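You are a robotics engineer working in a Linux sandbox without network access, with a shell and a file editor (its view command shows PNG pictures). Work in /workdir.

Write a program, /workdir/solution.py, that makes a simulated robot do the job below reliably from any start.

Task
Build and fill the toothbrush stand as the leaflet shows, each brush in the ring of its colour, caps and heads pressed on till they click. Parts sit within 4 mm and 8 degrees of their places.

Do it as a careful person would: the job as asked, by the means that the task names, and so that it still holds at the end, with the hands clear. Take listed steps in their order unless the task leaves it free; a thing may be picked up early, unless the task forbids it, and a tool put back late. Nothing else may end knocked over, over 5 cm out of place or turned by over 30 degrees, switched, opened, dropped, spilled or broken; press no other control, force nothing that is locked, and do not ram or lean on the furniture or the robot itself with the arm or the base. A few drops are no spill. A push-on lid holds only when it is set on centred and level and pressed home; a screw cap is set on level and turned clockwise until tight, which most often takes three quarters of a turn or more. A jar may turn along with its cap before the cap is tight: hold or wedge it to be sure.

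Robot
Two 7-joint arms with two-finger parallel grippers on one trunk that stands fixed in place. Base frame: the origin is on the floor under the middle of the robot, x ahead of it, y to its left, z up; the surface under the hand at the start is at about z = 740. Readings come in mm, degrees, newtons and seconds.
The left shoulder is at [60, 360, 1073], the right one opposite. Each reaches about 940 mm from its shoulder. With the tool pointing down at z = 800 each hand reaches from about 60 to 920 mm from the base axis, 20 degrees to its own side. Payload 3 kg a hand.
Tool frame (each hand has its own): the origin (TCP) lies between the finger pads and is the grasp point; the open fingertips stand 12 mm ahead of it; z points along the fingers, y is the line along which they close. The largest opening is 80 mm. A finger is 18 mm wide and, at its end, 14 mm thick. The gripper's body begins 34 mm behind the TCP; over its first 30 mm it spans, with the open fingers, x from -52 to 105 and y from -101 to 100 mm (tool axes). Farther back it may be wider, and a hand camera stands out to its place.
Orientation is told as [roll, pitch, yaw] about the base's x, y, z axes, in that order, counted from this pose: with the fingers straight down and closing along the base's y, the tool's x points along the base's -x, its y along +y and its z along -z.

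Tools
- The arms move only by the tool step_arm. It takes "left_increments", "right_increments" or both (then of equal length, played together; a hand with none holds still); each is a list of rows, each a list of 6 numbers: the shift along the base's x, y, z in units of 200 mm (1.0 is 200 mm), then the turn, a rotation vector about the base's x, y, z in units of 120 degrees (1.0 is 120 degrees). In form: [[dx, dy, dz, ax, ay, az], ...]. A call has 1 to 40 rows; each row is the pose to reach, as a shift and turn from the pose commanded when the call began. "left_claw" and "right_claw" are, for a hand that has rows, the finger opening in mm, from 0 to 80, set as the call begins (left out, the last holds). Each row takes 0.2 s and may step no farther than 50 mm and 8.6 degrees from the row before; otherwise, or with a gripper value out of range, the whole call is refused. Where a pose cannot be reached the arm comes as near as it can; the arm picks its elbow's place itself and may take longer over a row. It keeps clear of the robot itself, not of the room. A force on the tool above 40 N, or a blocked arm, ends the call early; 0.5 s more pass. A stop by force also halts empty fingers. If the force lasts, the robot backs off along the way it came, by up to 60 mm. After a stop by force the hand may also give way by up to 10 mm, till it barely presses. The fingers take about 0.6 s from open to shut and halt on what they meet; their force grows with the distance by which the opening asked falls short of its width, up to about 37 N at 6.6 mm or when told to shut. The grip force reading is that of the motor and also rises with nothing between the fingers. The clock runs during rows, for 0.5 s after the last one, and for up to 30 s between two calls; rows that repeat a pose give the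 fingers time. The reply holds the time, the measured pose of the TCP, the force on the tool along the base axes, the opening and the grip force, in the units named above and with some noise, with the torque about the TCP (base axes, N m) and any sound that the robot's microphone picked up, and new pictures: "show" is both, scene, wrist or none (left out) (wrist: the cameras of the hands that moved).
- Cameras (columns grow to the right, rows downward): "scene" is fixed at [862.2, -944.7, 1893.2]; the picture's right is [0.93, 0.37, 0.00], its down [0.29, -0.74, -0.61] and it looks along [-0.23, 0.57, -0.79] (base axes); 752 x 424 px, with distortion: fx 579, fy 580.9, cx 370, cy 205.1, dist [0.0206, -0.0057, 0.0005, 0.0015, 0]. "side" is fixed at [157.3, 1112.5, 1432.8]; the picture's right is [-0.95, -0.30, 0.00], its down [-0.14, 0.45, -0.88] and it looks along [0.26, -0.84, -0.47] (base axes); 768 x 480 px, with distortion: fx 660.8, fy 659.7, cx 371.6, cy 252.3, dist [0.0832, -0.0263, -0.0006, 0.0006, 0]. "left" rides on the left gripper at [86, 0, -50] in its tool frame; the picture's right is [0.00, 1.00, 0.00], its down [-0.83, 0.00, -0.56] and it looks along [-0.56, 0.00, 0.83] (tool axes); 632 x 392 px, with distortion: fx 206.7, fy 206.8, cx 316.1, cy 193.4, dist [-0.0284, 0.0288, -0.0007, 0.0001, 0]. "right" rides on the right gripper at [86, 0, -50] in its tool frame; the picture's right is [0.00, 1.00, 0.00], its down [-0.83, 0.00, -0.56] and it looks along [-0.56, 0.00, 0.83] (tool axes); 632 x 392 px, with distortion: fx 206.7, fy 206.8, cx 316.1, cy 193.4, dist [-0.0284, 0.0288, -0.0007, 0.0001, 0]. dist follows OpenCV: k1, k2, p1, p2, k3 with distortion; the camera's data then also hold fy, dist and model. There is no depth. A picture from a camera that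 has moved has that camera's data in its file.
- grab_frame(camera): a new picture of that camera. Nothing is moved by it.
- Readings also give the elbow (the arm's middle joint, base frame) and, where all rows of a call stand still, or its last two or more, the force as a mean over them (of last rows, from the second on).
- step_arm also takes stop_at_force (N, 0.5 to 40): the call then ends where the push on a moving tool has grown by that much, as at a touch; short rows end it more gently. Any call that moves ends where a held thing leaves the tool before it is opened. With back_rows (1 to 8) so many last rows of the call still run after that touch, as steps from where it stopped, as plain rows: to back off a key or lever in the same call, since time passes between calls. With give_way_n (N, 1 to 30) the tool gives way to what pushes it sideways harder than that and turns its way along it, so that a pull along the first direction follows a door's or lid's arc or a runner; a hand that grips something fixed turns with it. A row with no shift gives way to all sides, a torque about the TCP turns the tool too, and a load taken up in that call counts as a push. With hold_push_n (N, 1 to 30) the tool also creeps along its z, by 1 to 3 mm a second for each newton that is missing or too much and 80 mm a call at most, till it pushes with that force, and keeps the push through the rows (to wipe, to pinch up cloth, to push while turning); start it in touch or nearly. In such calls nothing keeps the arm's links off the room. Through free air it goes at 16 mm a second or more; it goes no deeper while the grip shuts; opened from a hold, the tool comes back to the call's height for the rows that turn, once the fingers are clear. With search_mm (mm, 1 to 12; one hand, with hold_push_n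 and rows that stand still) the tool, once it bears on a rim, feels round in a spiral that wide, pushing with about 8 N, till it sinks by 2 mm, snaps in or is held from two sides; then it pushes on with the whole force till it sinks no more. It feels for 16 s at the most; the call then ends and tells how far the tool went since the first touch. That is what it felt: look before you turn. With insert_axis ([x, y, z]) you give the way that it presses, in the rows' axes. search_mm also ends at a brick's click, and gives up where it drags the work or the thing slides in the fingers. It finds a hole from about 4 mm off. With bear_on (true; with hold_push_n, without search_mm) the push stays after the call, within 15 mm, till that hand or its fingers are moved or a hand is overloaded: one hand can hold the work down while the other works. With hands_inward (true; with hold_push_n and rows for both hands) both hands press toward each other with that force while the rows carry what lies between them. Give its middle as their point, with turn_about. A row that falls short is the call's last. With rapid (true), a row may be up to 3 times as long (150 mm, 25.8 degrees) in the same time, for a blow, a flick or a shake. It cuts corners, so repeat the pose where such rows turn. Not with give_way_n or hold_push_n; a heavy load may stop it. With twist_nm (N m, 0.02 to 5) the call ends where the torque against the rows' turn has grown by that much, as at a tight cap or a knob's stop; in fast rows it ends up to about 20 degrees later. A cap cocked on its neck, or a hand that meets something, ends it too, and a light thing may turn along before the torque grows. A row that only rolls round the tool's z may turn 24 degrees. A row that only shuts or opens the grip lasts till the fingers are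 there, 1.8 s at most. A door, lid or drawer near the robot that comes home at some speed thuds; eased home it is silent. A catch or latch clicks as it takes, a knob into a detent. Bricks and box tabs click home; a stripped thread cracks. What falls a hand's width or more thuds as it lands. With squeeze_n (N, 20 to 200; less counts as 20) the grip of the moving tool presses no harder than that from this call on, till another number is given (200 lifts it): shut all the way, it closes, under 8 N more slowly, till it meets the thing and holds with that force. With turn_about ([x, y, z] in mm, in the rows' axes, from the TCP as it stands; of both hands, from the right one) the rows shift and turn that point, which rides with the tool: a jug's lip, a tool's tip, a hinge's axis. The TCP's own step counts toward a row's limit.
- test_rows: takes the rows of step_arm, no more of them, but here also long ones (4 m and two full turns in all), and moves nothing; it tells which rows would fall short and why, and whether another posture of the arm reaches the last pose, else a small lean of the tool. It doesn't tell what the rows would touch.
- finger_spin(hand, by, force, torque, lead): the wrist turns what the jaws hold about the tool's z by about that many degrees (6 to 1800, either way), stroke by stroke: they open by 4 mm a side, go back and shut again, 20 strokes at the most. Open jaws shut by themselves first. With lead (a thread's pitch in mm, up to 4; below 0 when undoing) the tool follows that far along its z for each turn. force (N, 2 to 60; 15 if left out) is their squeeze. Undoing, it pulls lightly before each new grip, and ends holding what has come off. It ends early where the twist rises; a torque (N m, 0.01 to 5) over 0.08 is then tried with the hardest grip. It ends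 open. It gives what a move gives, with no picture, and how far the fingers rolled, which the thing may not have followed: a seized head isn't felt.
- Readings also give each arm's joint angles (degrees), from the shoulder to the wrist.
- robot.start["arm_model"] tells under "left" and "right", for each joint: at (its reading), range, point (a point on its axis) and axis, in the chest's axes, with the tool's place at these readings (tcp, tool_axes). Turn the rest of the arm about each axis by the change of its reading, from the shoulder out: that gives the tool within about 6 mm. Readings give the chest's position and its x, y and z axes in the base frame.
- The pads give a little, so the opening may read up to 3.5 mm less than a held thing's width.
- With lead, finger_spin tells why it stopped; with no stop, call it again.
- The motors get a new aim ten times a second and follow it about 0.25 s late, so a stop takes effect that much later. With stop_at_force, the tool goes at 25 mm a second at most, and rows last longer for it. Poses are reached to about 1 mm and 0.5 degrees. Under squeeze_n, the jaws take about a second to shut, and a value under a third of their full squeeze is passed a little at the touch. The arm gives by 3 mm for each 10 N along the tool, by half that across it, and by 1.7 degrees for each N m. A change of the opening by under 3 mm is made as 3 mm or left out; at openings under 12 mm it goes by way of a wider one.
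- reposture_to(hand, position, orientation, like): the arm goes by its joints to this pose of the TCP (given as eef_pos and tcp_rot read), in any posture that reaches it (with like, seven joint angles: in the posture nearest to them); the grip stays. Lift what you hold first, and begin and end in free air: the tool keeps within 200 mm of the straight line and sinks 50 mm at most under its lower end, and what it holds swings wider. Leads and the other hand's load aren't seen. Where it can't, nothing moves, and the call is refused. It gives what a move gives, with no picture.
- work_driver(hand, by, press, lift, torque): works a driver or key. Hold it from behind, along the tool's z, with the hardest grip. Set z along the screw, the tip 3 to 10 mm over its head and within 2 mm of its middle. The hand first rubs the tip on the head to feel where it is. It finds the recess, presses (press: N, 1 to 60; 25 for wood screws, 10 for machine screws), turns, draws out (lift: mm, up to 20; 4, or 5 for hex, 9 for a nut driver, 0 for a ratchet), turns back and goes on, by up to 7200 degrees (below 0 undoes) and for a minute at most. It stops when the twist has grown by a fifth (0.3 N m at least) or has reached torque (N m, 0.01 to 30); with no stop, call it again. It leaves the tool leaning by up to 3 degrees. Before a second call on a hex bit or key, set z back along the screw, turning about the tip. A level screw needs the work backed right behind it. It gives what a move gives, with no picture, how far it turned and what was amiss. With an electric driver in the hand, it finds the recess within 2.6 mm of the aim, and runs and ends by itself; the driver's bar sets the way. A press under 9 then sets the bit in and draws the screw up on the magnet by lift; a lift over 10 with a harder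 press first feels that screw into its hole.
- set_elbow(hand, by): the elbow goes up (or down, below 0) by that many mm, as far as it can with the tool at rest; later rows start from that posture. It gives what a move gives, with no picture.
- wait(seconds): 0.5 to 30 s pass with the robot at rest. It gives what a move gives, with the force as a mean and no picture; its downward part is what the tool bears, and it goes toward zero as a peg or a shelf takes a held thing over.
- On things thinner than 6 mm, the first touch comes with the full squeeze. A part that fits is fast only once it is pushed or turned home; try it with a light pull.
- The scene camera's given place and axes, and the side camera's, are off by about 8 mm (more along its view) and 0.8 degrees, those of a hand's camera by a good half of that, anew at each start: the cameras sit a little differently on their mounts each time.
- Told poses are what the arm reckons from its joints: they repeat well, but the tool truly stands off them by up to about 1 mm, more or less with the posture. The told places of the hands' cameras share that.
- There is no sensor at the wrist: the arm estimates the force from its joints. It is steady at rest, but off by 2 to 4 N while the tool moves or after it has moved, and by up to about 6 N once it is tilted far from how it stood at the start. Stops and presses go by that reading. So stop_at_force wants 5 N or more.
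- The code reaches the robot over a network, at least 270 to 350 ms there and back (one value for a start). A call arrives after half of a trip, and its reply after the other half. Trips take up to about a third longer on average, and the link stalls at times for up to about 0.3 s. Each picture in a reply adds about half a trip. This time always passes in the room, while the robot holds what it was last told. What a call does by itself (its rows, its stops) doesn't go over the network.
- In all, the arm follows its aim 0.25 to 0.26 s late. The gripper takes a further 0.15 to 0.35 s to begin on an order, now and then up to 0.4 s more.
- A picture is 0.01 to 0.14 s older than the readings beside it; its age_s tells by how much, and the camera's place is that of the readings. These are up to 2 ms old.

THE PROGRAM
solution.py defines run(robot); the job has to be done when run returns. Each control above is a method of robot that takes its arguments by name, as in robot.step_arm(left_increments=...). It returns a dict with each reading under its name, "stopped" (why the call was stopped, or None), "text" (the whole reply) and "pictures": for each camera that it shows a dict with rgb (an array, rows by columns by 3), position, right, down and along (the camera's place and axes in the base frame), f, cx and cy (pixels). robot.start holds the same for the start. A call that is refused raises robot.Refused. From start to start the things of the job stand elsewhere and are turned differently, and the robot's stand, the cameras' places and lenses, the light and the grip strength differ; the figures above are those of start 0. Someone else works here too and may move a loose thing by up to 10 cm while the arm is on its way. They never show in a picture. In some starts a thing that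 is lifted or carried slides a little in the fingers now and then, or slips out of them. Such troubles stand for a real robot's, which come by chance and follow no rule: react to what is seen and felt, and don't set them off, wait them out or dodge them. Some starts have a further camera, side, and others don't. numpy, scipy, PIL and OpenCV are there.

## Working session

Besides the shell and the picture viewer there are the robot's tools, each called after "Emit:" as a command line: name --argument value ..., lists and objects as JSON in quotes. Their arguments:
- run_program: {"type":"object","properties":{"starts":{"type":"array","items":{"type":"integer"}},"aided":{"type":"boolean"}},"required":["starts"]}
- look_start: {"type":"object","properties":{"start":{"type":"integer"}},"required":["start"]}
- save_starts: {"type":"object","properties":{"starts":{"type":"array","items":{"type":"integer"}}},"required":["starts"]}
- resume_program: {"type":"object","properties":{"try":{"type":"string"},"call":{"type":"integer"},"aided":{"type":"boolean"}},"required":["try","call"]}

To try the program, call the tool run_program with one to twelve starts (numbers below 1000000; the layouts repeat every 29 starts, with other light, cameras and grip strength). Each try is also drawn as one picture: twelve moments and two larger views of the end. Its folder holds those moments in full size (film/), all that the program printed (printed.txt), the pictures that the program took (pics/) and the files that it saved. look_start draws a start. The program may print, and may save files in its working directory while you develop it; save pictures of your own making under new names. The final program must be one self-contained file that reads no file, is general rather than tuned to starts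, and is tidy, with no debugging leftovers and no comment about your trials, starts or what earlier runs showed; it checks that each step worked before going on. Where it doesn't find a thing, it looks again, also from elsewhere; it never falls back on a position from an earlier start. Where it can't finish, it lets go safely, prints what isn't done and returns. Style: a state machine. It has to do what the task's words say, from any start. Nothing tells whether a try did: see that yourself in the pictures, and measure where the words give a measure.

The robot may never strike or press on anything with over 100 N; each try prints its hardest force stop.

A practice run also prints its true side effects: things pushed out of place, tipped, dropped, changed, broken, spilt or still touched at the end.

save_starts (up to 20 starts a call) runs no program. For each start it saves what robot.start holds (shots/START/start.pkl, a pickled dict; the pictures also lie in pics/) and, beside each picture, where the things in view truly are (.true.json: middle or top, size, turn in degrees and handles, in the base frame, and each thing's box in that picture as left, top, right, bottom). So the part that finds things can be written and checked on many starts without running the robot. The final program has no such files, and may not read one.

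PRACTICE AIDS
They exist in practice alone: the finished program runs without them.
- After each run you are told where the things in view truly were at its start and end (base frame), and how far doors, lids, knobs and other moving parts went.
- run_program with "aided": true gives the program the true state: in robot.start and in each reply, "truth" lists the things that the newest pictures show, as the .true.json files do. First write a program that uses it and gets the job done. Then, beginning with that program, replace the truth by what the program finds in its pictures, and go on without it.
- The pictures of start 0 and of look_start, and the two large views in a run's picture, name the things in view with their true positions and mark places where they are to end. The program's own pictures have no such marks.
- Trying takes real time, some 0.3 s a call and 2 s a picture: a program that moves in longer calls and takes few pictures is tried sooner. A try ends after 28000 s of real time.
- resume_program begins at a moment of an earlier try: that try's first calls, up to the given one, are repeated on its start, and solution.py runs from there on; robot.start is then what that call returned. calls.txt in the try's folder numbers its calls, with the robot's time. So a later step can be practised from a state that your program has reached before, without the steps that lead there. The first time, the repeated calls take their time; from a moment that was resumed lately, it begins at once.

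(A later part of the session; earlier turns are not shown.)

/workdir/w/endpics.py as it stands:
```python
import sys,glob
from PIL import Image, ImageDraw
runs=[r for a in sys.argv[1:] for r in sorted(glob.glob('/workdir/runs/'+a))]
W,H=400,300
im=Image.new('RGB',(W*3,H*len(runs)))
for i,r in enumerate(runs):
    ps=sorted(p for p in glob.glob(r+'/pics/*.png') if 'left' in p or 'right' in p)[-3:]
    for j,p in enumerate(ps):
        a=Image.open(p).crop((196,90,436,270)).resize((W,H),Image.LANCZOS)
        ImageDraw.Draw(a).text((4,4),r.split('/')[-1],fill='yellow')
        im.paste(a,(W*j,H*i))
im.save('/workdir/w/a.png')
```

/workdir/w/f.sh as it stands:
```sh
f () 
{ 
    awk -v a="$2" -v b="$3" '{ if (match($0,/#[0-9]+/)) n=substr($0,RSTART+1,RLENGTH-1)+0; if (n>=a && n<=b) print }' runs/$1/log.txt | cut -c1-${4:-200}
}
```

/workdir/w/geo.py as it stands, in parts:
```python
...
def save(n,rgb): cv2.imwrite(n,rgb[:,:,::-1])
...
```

Emit:
run_program --starts '[500,501,502,503,504,505,506,507]'

```text
start 500: the program ran to its end; ended at 1110 s after 411 calls; force stops 0; side effects: none; picture: runs/038_start500/film.png
truly, at the start (base frame, mm): bamboo base middle [808.0, -97.0, 753.0], turned -84.0 degrees; side board middle [667.0, 252.0, 784.0], turned -95.0 degrees; rinsing cup middle [582.0, 25.0, 775.0], turned 85.0 degrees; side board middle [662.0, 192.0, 784.0], turned -95.0 degrees; rinsing cup middle [550.0, 194.0, 775.0], turned 67.0 degrees; brush shelf middle [870.0, 286.0, 762.0], turned -93.0 degrees; pink brush handle middle [768.0, -428.0, 810.0], turned -94.0 degrees; green brush handle middle [776.0, -328.0, 810.0], turned -94.0 degrees; blue brush handle middle [765.0, -478.0, 810.0], turned -94.0 degrees;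 orange brush handle middle [772.0, -378.0, 810.0], turned -94.0 degrees; toothpaste dispenser middle [538.0, -205.0, 789.0], turned 115.0 degrees; sand timer middle [650.0, 3.0, 774.0], turned 136.0 degrees; pin cap middle [704.0, 81.0, 747.0], turned -28.0 degrees; pin cap middle [668.0, 388.0, 747.0], turned -32.0 degrees; pink brush head middle [722.0, -374.0, 778.0], turned -94.0 degrees; green brush head middle [715.0, -474.0, 778.0], turned -94.0 degrees
truly, at the end (base frame, mm): bamboo base middle [768.0, -97.0, 753.0], turned -83.0 degrees; side board middle [822.0, -214.0, 787.0], turned -84.0 degrees; rinsing cup middle [722.0, -6.0, 793.0], turned 97.0 degrees; side board middle [794.0, 29.0, 787.0], turned -83.0 degrees; rinsing cup middle [744.0, -197.0, 793.0], turned 62.0 degrees; brush shelf middle [809.0, -92.0, 811.0], turned -83.0 degrees; pink brush handle middle [800.0, -15.0, 812.0], turned -84.0 degrees; green brush handle middle [806.0, -66.0, 812.0], turned -84.0 degrees; blue brush handle middle [812.0, -118.0, 812.0], turned -84.0 degrees; orange brush handle middle [817.0, -170.0, 812.0], turned -84.0 degrees; toothpaste dispenser middle [729.0, -74.0, 797.0], turned 109.0 degrees; sand timer middle [735.0, -130.0, 782.0], turned 139.0 degrees; pin cap middle [822.0, -214.0, 823.0], turned -34.0 degrees; pin cap middle [794.0, 29.0, 823.0], turned -116.0 degrees; pink brush head middle [798.0, -15.0, 892.0], turned -84.0 degrees; green brush head middle [804.0, -66.0, 892.0], turned -84.0 degrees
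find #40 None base [808.2 ; plan #76 board ; plan #110 shelf ; shift #316 timer; shift #333 dispenser; find #369 cup cup [550.5 1; plan #384 cup ; The stand is built and filled.
| placed 17 calls 411 cpu 170

start 501: the program ran to its end; ended at 1326 s after 471 calls; force stops 0; side effects: none; picture: runs/038_start501/film.png
truly, at the start (base frame, mm): bamboo base middle [627.0, -29.0, 753.0], turned -79.0 degrees; side board middle [639.0, 238.0, 784.0], turned -90.0 degrees; rinsing cup middle [620.0, 341.0, 775.0], turned 160.0 degrees; side board middle [639.0, 178.0, 784.0], turned -90.0 degrees; rinsing cup middle [505.0, 389.0, 775.0], turned 153.0 degrees; brush shelf middle [738.0, 310.0, 762.0], turned -88.0 degrees; pink brush handle middle [685.0, -362.0, 810.0], turned -91.0 degrees; green brush handle middle [686.0, -262.0, 810.0], turned -91.0 degrees; blue brush handle middle [684.0, -412.0, 810.0], turned -91.0 degrees; orange brush handle middle [685.0, -312.0, 810.0], turned -91.0 degrees; toothpaste dispenser middle [472.0, -92.0, 789.0], turned -21.0 degrees; sand timer middle [718.0, -559.0, 774.0], turned -91.0 degrees; pin cap middle [501.0, 238.0, 747.0], turned 22.0 degrees; pin cap middle [449.0, 247.0, 747.0], turned 84.0 degrees; pink brush head middle [635.0, -312.0, 778.0], turned -91.0 degrees; green brush head middle [634.0, -412.0, 778.0], turned -91.0 degrees
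truly, at the end (base frame, mm): bamboo base middle [627.0, -29.0, 753.0], turned -79.0 degrees; side board middle [644.0, 98.0, 787.0], turned -79.0 degrees; rinsing cup middle [574.0, 58.0, 793.0], turned 162.0 degrees; side board middle [690.0, -142.0, 787.0], turned -79.0 degrees; rinsing cup middle [610.0, -131.0, 793.0], turned -48.0 degrees; brush shelf middle [667.0, -21.0, 811.0], turned -79.0 degrees; pink brush handle middle [652.0, 56.0, 812.0], turned -79.0 degrees; green brush handle middle [662.0, 5.0, 812.0], turned -79.0 degrees; blue brush handle middle [672.0, -46.0, 812.0], turned -79.0 degrees; orange brush handle middle [682.0, -97.0, 812.0], turned -79.0 degrees; toothpaste dispenser middle [587.0, -9.0, 797.0], turned -19.0 degrees; sand timer middle [598.0, -64.0, 782.0], turned 108.0 degrees; pin cap middle [644.0, 98.0, 823.0], turned 25.0 degrees; pin cap middle [690.0, -142.0, 823.0], turned 83.0 degrees; pink brush head middle [651.0, 55.0, 892.0], turned -80.0 degrees; green brush head middle [661.0, 4.0, 892.0], turned -78.0 degrees
slipped #182 handle ; find #184 handle orange handl; plan #199 handle ; slipped #298 timer ; find #300 timer timer [ 686.; plan #314 timer ; slipped #324 timer ; find #326 timer timer [ 480.; plan #346 timer ; plan #375 timer ; plan #399 timer ; The stand is built and filled.
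| placed 17 calls 471 cpu 241

start 502: the program ran to its end; ended at 942 s after 340 calls; force stops 0; side effects: none; picture: runs/038_start502/film.png
truly, at the start (base frame, mm): bamboo base middle [521.0, -140.0, 753.0], turned -33.0 degrees; side board middle [454.0, 171.0, 784.0], turned -121.0 degrees; rinsing cup middle [437.0, 260.0, 775.0], turned 94.0 degrees; side board middle [423.0, 119.0, 784.0], turned -121.0 degrees; rinsing cup middle [442.0, 368.0, 775.0], turned -170.0 degrees; brush shelf middle [610.0, 185.0, 762.0], turned -93.0 degrees; pink brush handle middle [646.0, -424.0, 810.0], turned -78.0 degrees; green brush handle middle [625.0, -326.0, 810.0], turned -78.0 degrees; blue brush handle middle [656.0, -473.0, 810.0], turned -78.0 degrees; orange brush handle middle [635.0, -375.0, 810.0], turned -78.0 degrees; toothpaste dispenser middle [395.0, -329.0, 789.0], turned -177.0 degrees; sand timer middle [561.0, -549.0, 774.0], turned -150.0 degrees; pin cap middle [794.0, 87.0, 747.0], turned 70.0 degrees; pin cap middle [385.0, 37.0, 747.0], turned 109.0 degrees; pink brush head middle [586.0, -386.0, 778.0], turned -78.0 degrees; green brush head middle [607.0, -484.0, 778.0], turned -78.0 degrees
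truly, at the end (base frame, mm): bamboo base middle [521.0, -140.0, 753.0], turned -33.0 degrees; side board middle [646.0, -173.0, 787.0], turned 147.0 degrees; rinsing cup middle [421.0, -119.0, 793.0], turned -108.0 degrees; side board middle [440.0, -40.0, 787.0], turned -33.0 degrees; rinsing cup middle [582.0, -223.0, 793.0], turned 132.0 degrees; brush shelf middle [543.0, -107.0, 811.0], turned -33.0 degrees; pink brush handle middle [477.0, -64.0, 812.0], turned -33.0 degrees; green brush handle middle [521.0, -93.0, 812.0], turned -33.0 degrees; blue brush handle middle [565.0, -120.0, 812.0], turned -33.0 degrees; orange brush handle middle [609.0, -149.0, 812.0], turned -33.0 degrees; toothpaste dispenser middle [479.0, -155.0, 797.0], turned -142.0 degrees; sand timer middle [526.0, -186.0, 782.0], turned -154.0 degrees; pin cap middle [646.0, -173.0, 823.0], turned 77.0 degrees; pin cap middle [440.0, -40.0, 823.0], turned 108.0 degrees; pink brush head middle [477.0, -65.0, 892.0], turned -34.0 degrees; green brush head middle [520.0, -94.0, 892.0], turned -32.0 degrees
missed #47 board height 8.9 e; The stand is built and filled.
| placed 17 calls 340 cpu 157

start 503: the program ran to its end; ended at 1001 s after 364 calls; force stops 0; side effects: none; picture: runs/038_start503/film.png
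truly, at the start (base frame, mm): bamboo base middle [548.0, -186.0, 753.0], turned -131.0 degrees; side board middle [505.0, 153.0, 784.0], turned -64.0 degrees; rinsing cup middle [395.0, 107.0, 775.0], turned 35.0 degrees; side board middle [531.0, 99.0, 784.0], turned -64.0 degrees; rinsing cup middle [384.0, 198.0, 775.0], turned -147.0 degrees; brush shelf middle [662.0, 148.0, 762.0], turned -86.0 degrees; pink brush handle middle [655.0, -487.0, 810.0], turned -91.0 degrees; green brush handle middle [657.0, -387.0, 810.0], turned -91.0 degrees; blue brush handle middle [654.0, -537.0, 810.0], turned -91.0 degrees; orange brush handle middle [656.0, -437.0, 810.0], turned -91.0 degrees; toothpaste dispenser middle [740.0, -645.0, 789.0], turned 37.0 degrees; sand timer middle [434.0, -444.0, 774.0], turned 134.0 degrees; pin cap middle [416.0, 325.0, 747.0], turned 57.0 degrees; pin cap middle [558.0, 299.0, 747.0], turned -49.0 degrees; pink brush head middle [606.0, -436.0, 778.0], turned -91.0 degrees; green brush head middle [604.0, -536.0, 778.0], turned -91.0 degrees
truly, at the end (base frame, mm): bamboo base middle [548.0, -186.0, 753.0], turned -131.0 degrees; side board middle [498.0, -304.0, 787.0], turned -131.0 degrees; rinsing cup middle [585.0, -90.0, 793.0], turned 120.0 degrees; side board middle [659.0, -121.0, 787.0], turned -131.0 degrees; rinsing cup middle [458.0, -235.0, 793.0], turned -13.0 degrees; brush shelf middle [579.0, -213.0, 811.0], turned -131.0 degrees; pink brush handle middle [629.0, -154.0, 812.0], turned -131.0 degrees; green brush handle middle [596.0, -192.0, 812.0], turned -132.0 degrees; blue brush handle middle [560.0, -232.0, 812.0], turned -131.0 degrees; orange brush handle middle [527.0, -271.0, 812.0], turned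 -132.0 degrees; toothpaste dispenser middle [538.0, -142.0, 797.0], turned 39.0 degrees; sand timer middle [503.0, -183.0, 782.0], turned 146.0 degrees; pin cap middle [498.0, -304.0, 823.0], turned -75.0 degrees; pin cap middle [659.0, -121.0, 823.0], turned 2.0 degrees; pink brush head middle [628.0, -153.0, 892.0], turned -131.0 degrees; green brush head middle [595.0, -192.0, 892.0], turned -130.0 degrees
find #93 cap cap [557.8 2; plan #110 cap ; The stand is built and filled.
| placed 17 calls 364 cpu 167

start 504: the program ran to its end; ended at 952 s after 338 calls; force stops 0; side effects: none; picture: runs/038_start504/film.png
truly, at the start (base frame, mm): bamboo base middle [481.0, -24.0, 753.0], turned 28.0 degrees; side board middle [469.0, 221.0, 784.0], turned -106.0 degrees; rinsing cup middle [483.0, 371.0, 775.0], turned -32.0 degrees; side board middle [452.0, 163.0, 784.0], turned -106.0 degrees; rinsing cup middle [340.0, 260.0, 775.0], turned 161.0 degrees; brush shelf middle [603.0, 281.0, 762.0], turned -104.0 degrees; pink brush handle middle [570.0, -295.0, 810.0], turned -84.0 degrees; green brush handle middle [560.0, -196.0, 810.0], turned -84.0 degrees; blue brush handle middle [575.0, -345.0, 810.0], turned -84.0 degrees; orange brush handle middle [565.0, -245.0, 810.0], turned -84.0 degrees; toothpaste dispenser middle [625.0, -483.0, 789.0], turned -34.0 degrees; sand timer middle [638.0, -258.0, 774.0], turned -81.0 degrees; pin cap middle [372.0, 164.0, 747.0], turned -165.0 degrees; pin cap middle [411.0, 288.0, 747.0], turned 95.0 degrees; pink brush head middle [515.0, -250.0, 778.0], turned -84.0 degrees; green brush head middle [525.0, -350.0, 778.0], turned -84.0 degrees
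truly, at the end (base frame, mm): bamboo base middle [481.0, -24.0, 753.0], turned 28.0 degrees; side board middle [354.0, -45.0, 787.0], turned -152.0 degrees; rinsing cup middle [412.0, -100.0, 793.0], turned -134.0 degrees; side board middle [570.0, 69.0, 787.0], turned -152.0 degrees; rinsing cup middle [583.0, -11.0, 793.0], turned 163.0 degrees; brush shelf middle [462.0, 12.0, 811.0], turned 28.0 degrees; pink brush handle middle [393.0, -25.0, 812.0], turned 26.0 degrees; green brush handle middle [439.0, 0.0, 812.0], turned 28.0 degrees; blue brush handle middle [484.0, 24.0, 812.0], turned 28.0 degrees; orange brush handle middle [531.0, 47.0, 812.0], turned 28.0 degrees; toothpaste dispenser middle [473.0, -68.0, 797.0], turned -37.0 degrees; sand timer middle [522.0, -42.0, 782.0], turned -81.0 degrees; pin cap middle [354.0, -45.0, 823.0], turned -137.0 degrees; pin cap middle [570.0, 69.0, 823.0], turned 92.0 degrees; pink brush head middle [393.0, -26.0, 892.0], turned 26.0 degrees; green brush head middle [439.0, -1.0, 892.0], turned 28.0 degrees
The stand is built and filled.
| placed 17 calls 338 cpu 160

start 505: the program ran to its end; ended at 946 s after 337 calls; force stops 0; side effects: none; picture: runs/038_start505/film.png
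truly, at the start (base frame, mm): bamboo base middle [514.0, 63.0, 753.0], turned -90.0 degrees; side board middle [485.0, 347.0, 784.0], turned -78.0 degrees; rinsing cup middle [387.0, 555.0, 775.0], turned 31.0 degrees; side board middle [498.0, 288.0, 784.0], turned -78.0 degrees; rinsing cup middle [356.0, 244.0, 775.0], turned -180.0 degrees; brush shelf middle [616.0, 381.0, 762.0], turned -106.0 degrees; pink brush handle middle [624.0, -276.0, 810.0], turned -85.0 degrees; green brush handle middle [616.0, -176.0, 810.0], turned -85.0 degrees; blue brush handle middle [628.0, -325.0, 810.0], turned -85.0 degrees; orange brush handle middle [620.0, -226.0, 810.0], turned -85.0 degrees; toothpaste dispenser middle [401.0, -112.0, 789.0], turned 97.0 degrees; sand timer middle [380.0, -2.0, 774.0], turned -177.0 degrees; pin cap middle [441.0, 406.0, 747.0], turned 7.0 degrees; pin cap middle [312.0, 101.0, 747.0], turned -146.0 degrees; pink brush head middle [570.0, -230.0, 778.0], turned -85.0 degrees; green brush head middle [578.0, -329.0, 778.0], turned -85.0 degrees
truly, at the end (base frame, mm): bamboo base middle [514.0, 63.0, 753.0], turned -90.0 degrees; side board middle [556.0, -59.0, 787.0], turned -89.0 degrees; rinsing cup middle [479.0, -34.0, 793.0], turned 151.0 degrees; side board middle [554.0, 185.0, 787.0], turned -90.0 degrees; rinsing cup middle [478.0, 159.0, 793.0], turned 168.0 degrees; brush shelf middle [555.0, 63.0, 811.0], turned -90.0 degrees; pink brush handle middle [555.0, 142.0, 812.0], turned -88.0 degrees; green brush handle middle [555.0, 89.0, 812.0], turned -89.0 degrees; blue brush handle middle [555.0, 37.0, 812.0], turned -90.0 degrees; orange brush handle middle [555.0, -16.0, 812.0], turned -89.0 degrees; toothpaste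 dispenser middle [478.0, 89.0, 797.0], turned 99.0 degrees; sand timer middle [478.0, 35.0, 782.0], turned 26.0 degrees; pin cap middle [556.0, -59.0, 823.0], turned 6.0 degrees; pin cap middle [554.0, 185.0, 823.0], turned -146.0 degrees; pink brush head middle [553.0, 142.0, 892.0], turned -89.0 degrees; green brush head middle [554.0, 89.0, 892.0], turned -90.0 degrees
shift #267 timer; The stand is built and filled.
| placed 17 calls 337 cpu 164

start 506: the program ran to its end; ended at 1068 s after 372 calls; force stops 0; side effects: none; picture: runs/038_start506/film.png
truly, at the start (base frame, mm): bamboo base middle [675.0, -23.0, 753.0], turned 178.0 degrees; side board middle [606.0, 294.0, 784.0], turned -114.0 degrees; rinsing cup middle [634.0, 508.0, 775.0], turned 4.0 degrees; side board middle [581.0, 239.0, 784.0], turned -114.0 degrees; rinsing cup middle [604.0, 408.0, 775.0], turned -96.0 degrees; brush shelf middle [780.0, 291.0, 762.0], turned -96.0 degrees; pink brush handle middle [736.0, -270.0, 810.0], turned -86.0 degrees; green brush handle middle [728.0, -170.0, 810.0], turned -86.0 degrees; blue brush handle middle [739.0, -320.0, 810.0], turned -86.0 degrees; orange brush handle middle [732.0, -220.0, 810.0], turned -86.0 degrees; toothpaste dispenser middle [462.0, -16.0, 789.0], turned 129.0 degrees; sand timer middle [543.0, -172.0, 774.0], turned 30.0 degrees; pin cap middle [472.0, 135.0, 747.0], turned -75.0 degrees; pin cap middle [606.0, 135.0, 747.0], turned -11.0 degrees; pink brush head middle [682.0, -224.0, 778.0], turned -86.0 degrees; green brush head middle [689.0, -324.0, 778.0], turned -86.0 degrees
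truly, at the end (base frame, mm): bamboo base middle [675.0, -23.0, 753.0], turned 178.0 degrees; side board middle [552.0, -60.0, 787.0], turned 178.0 degrees; rinsing cup middle [773.0, 10.0, 793.0], turned -2.0 degrees; side board middle [796.0, -67.0, 787.0], turned 178.0 degrees; rinsing cup middle [580.0, 15.0, 793.0], turned -88.0 degrees; brush shelf middle [674.0, -63.0, 811.0], turned 178.0 degrees; pink brush handle middle [751.0, -66.0, 812.0], turned 178.0 degrees; green brush handle middle [700.0, -64.0, 812.0], turned 179.0 degrees; blue brush handle middle [648.0, -63.0, 812.0], turned 179.0 degrees; orange brush handle middle [596.0, -61.0, 812.0], turned 178.0 degrees; toothpaste dispenser middle [704.0, 12.0, 797.0], turned 124.0 degrees; sand timer middle [648.0, 13.0, 782.0], turned 10.0 degrees; pin cap middle [552.0, -60.0, 823.0], turned -74.0 degrees; pin cap middle [796.0, -67.0, 823.0], turned -14.0 degrees; pink brush head middle [751.0, -65.0, 892.0], turned 179.0 degrees; green brush head middle [700.0, -62.0, 892.0], turned 178.0 degrees
slipped #42 board ; find #44 board board [595.2; plan #59 board ; shift #222 head; shift #338 cup; The stand is built and filled.
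| placed 17 calls 372 cpu 170

start 507: the program ran to its end; ended at 979 s after 342 calls; force stops 0; side effects: none; picture: runs/038_start507/film.png
truly, at the start (base frame, mm): bamboo base middle [509.0, -2.0, 753.0], turned -95.0 degrees; side board middle [448.0, 316.0, 784.0], turned -91.0 degrees; rinsing cup middle [353.0, -109.0, 775.0], turned -109.0 degrees; side board middle [447.0, 256.0, 784.0], turned -91.0 degrees; rinsing cup middle [359.0, 184.0, 775.0], turned 112.0 degrees; brush shelf middle [603.0, 304.0, 762.0], turned -81.0 degrees; pink brush handle middle [646.0, -354.0, 810.0], turned -92.0 degrees; green brush handle middle [649.0, -254.0, 810.0], turned -92.0 degrees; blue brush handle middle [644.0, -404.0, 810.0], turned -92.0 degrees; orange brush handle middle [647.0, -304.0, 810.0], turned -92.0 degrees; toothpaste dispenser middle [361.0, -436.0, 789.0], turned -74.0 degrees; sand timer middle [388.0, -254.0, 774.0], turned 40.0 degrees; pin cap middle [399.0, 110.0, 747.0], turned -92.0 degrees; pin cap middle [503.0, 389.0, 747.0], turned -61.0 degrees; pink brush head middle [597.0, -303.0, 778.0], turned -92.0 degrees; green brush head middle [594.0, -403.0, 778.0], turned -92.0 degrees
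truly, at the end (base frame, mm): bamboo base middle [509.0, -2.0, 753.0], turned -95.0 degrees; side board middle [540.0, -127.0, 787.0], turned -95.0 degrees; rinsing cup middle [481.0, 97.0, 793.0], turned -112.0 degrees; side board middle [559.0, 116.0, 787.0], turned -95.0 degrees; rinsing cup middle [466.0, -95.0, 793.0], turned 113.0 degrees; brush shelf middle [550.0, -5.0, 811.0], turned -95.0 degrees; pink brush handle middle [556.0, 72.0, 812.0], turned -94.0 degrees; green brush handle middle [552.0, 21.0, 812.0], turned -94.0 degrees; blue brush handle middle [547.0, -31.0, 812.0], turned -94.0 degrees; orange brush handle middle [544.0, -83.0, 812.0], turned -94.0 degrees; toothpaste dispenser middle [475.0, 28.0, 797.0], turned 160.0 degrees; sand timer middle [471.0, -27.0, 782.0], turned -124.0 degrees; pin cap middle [559.0, 116.0, 823.0], turned -88.0 degrees; pin cap middle [540.0, -127.0, 823.0], turned -59.0 degrees; pink brush head middle [554.0, 72.0, 892.0], turned -94.0 degrees; green brush head middle [550.0, 21.0, 892.0], turned -97.0 degrees
The stand is built and filled.
| placed 17 calls 342 cpu 161
```

```bash
cd /workdir/w; ls ../runs/038_start500; python3 endpics.py '038_*'; python3 -c "
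from PIL import Image
a=Image.open('a.png'); w,h=a.size; b=Image.new('RGB',(2*w,h//2)); b.paste(a.crop((0,0,w,h//2)),(0,0)); b.paste(a.crop((0,h//2,w,h)),(w,0)); b.resize((1920,960)).save('a.png')"
```

```text
calls.txt
film
film.png
log.txt
pics
printed.txt
solution.py
states
views.pkl
```

View /workdir/w/a.png

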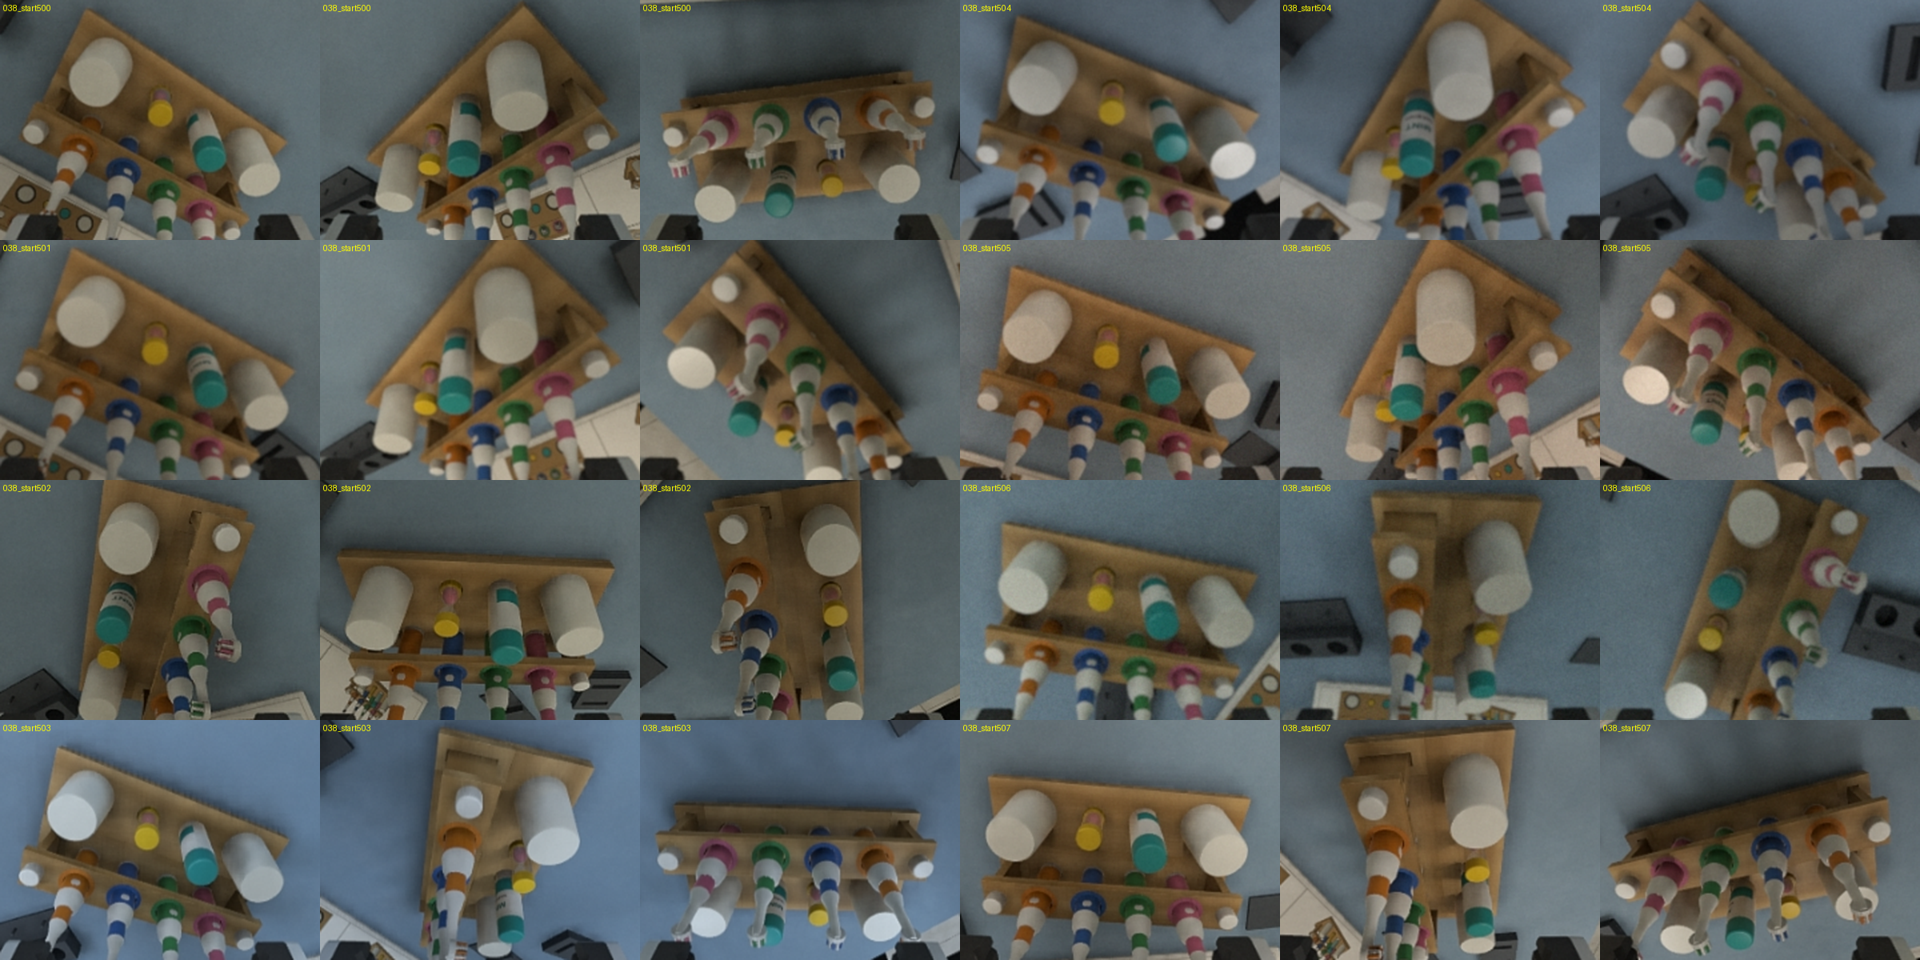

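```bash
cd /workdir; . w/f.sh; f 038_start501 290 420 170 | grep -v "^   #" | grep -v "  search" | grep -v "  fit" | grep -v next_step
```

```text
== plan #290 ('timer', 'white', 28) 
== approach #291 ('timer', 'white', 28) timer right cost 2.9 spin 80 end [596.8 -63.1 748. ] tilt 7>7
== grasp #293 ('timer', 'white', 28) 
== carry #297 ('timer', 'white', 28) 
   SLIPPED [ 686.9 -432.4  863.8] 0.0 stopped in row 8 (right hand): the held thing left the tool; the commanded pose is now the measured one
== slipped #298 ('timer', 'white', 28) 
== find #300 ('timer', 'white', 28) timer [ 686.8 -432.3  740. ] y0.4 l0.0
  locate timer 0.91 [ 679.7 -502.8  751.8] y-137.9 l90.5
== examine #306 ('timer', 'white', 28) timer [ 679.7 -502.8  751.8] y-137.9 l90.5
  locate timer 0.91 [ 679.6 -502.9  752.6] y-137.8 l90.5
  orient timer [ 679.5 -502.8  752.3] y-137.6 l90.4 centre [ 660.  -520.6  752.1] axis [-0.74, -0.67, -0.01] b0.89
== plan #314 ('timer', 'white', 28) 
== approach #316 ('timer', 'white', 28) timer right cost 5.1 spin None end [ 480. -175.  740.] tilt 39>51
== grasp #318 ('timer', 'white', 28) 
== carry #322 ('timer', 'white', 28) 
   SLIPPED [ 481.2 -179.9  844.9] 0.0 stopped in row 16 (right hand): the held thing left the tool; the commanded pose is now the measured one
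== slipped #324 ('timer', 'white', 28) 
== find #326 ('timer', 'white', 28) timer [ 480.2 -174.9  740. ] y102.4 l0.0
  locate timer 0.91 [ 488.8 -174.7  750.2] y4.4 l88.2
== examine #335 ('timer', 'white', 28) timer [ 488.8 -174.7  750.2] y4.4 l88.2
  locate timer 0.89 [ 488.4 -175.   752. ] y4.4 l89.7
  orient timer [ 488.4 -175.   751.8] y4.5 l89.7 centre [ 514.6 -172.5  751.9] axis [1.0, 0.09, 0.0] b0.86
== plan #346 ('timer', 'white', 28) 
== approach #350 ('timer', 'white', 28) timer left cost 3.1 spin None end [ 510.  -265.   751.8] tilt 3>3
== grasp #353 ('timer', 'white', 28) 
== carry #357 ('timer', 'white', 28) 
== lower #360 ('timer', 'white', 28) height 15.1 err(tool) [ -0.1  -0.4 -15.1] heard False
== release #361 ('timer', 'white', 28) height 0.3 err(tool) [-0.3 -0.4 -0.3] heard False
== verify #362 ('timer', 'white', 28) 
== examine #364 ('timer', 'white', 28) timer [ 510.  -265.   751.8] y-175.5 l90.0
  locate timer 0.91 [ 509.1 -263.8  752. ] y-175.1 l90.0
  orient timer [ 509.1 -263.8  751.9] y-175.1 l90.1 centre [ 482.9 -266.5  751.8] axis [-0.99, -0.1, -0.0] b0.90
== plan #375 ('timer', 'white', 28) 
== approach #377 ('timer', 'white', 28) timer left cost 5.6 spin None end [510. 185. 740.] tilt 42>48
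== grasp #380 ('timer', 'white', 28) 
== carry #384 ('timer', 'white', 28) 
== lower #386 ('timer', 'white', 28) height 14.1 err(tool) [ -0.4  -0.  -14.1] heard False
== release #387 ('timer', 'white', 28) height -0.1 err(tool) [0.  0.1 0.1] heard False
== verify #388 ('timer', 'white', 28) 
== examine #390 ('timer', 'white', 28) timer [510. 185. 740.] y-115.1 l0.0
  locate timer 0.82 [510.9 186.5 739.8] y1.7 l0.5
  orient timer [511.1 186.5 740. ] y2.6 l0.0 centre [511.1 186.5 766.4] axis [0.0, 0.0, 1.0] b0.78
== plan #399 ('timer', 'white', 28) 
== approach #400 ('timer', 'white', 28) timer left cost 3.1 spin -180 end [596.8 -63.1 748. ] tilt 14>14
== grasp #402 ('timer', 'white', 28) 
== carry #406 ('timer', 'white', 28) 
== align #407 ('timer', 'white', 28) 
== insert #409 ('timer', 'white', 28) target [597.5 -63.4 748.3] y100.8 l0.1
== lower #411 ('timer', 'white', 28) height 12.5 err(tool) [ -0.1  -0.3 -12.5] heard False
== release #412 ('timer', 'white', 28) height -0.5 err(tool) [-0.3 -0.3  0.5] heard False
== verify #413 ('timer', 'white', 28) 
== plan #415 ('dispenser', 'white', -28) 
== approach #418 ('dispenser', 'white', -28) dispenser right cost 0.4 spin 90 end [586.9  -8.4 748. ] tilt 0>0
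== grasp #420 ('dispenser', 'white', -28) 
```

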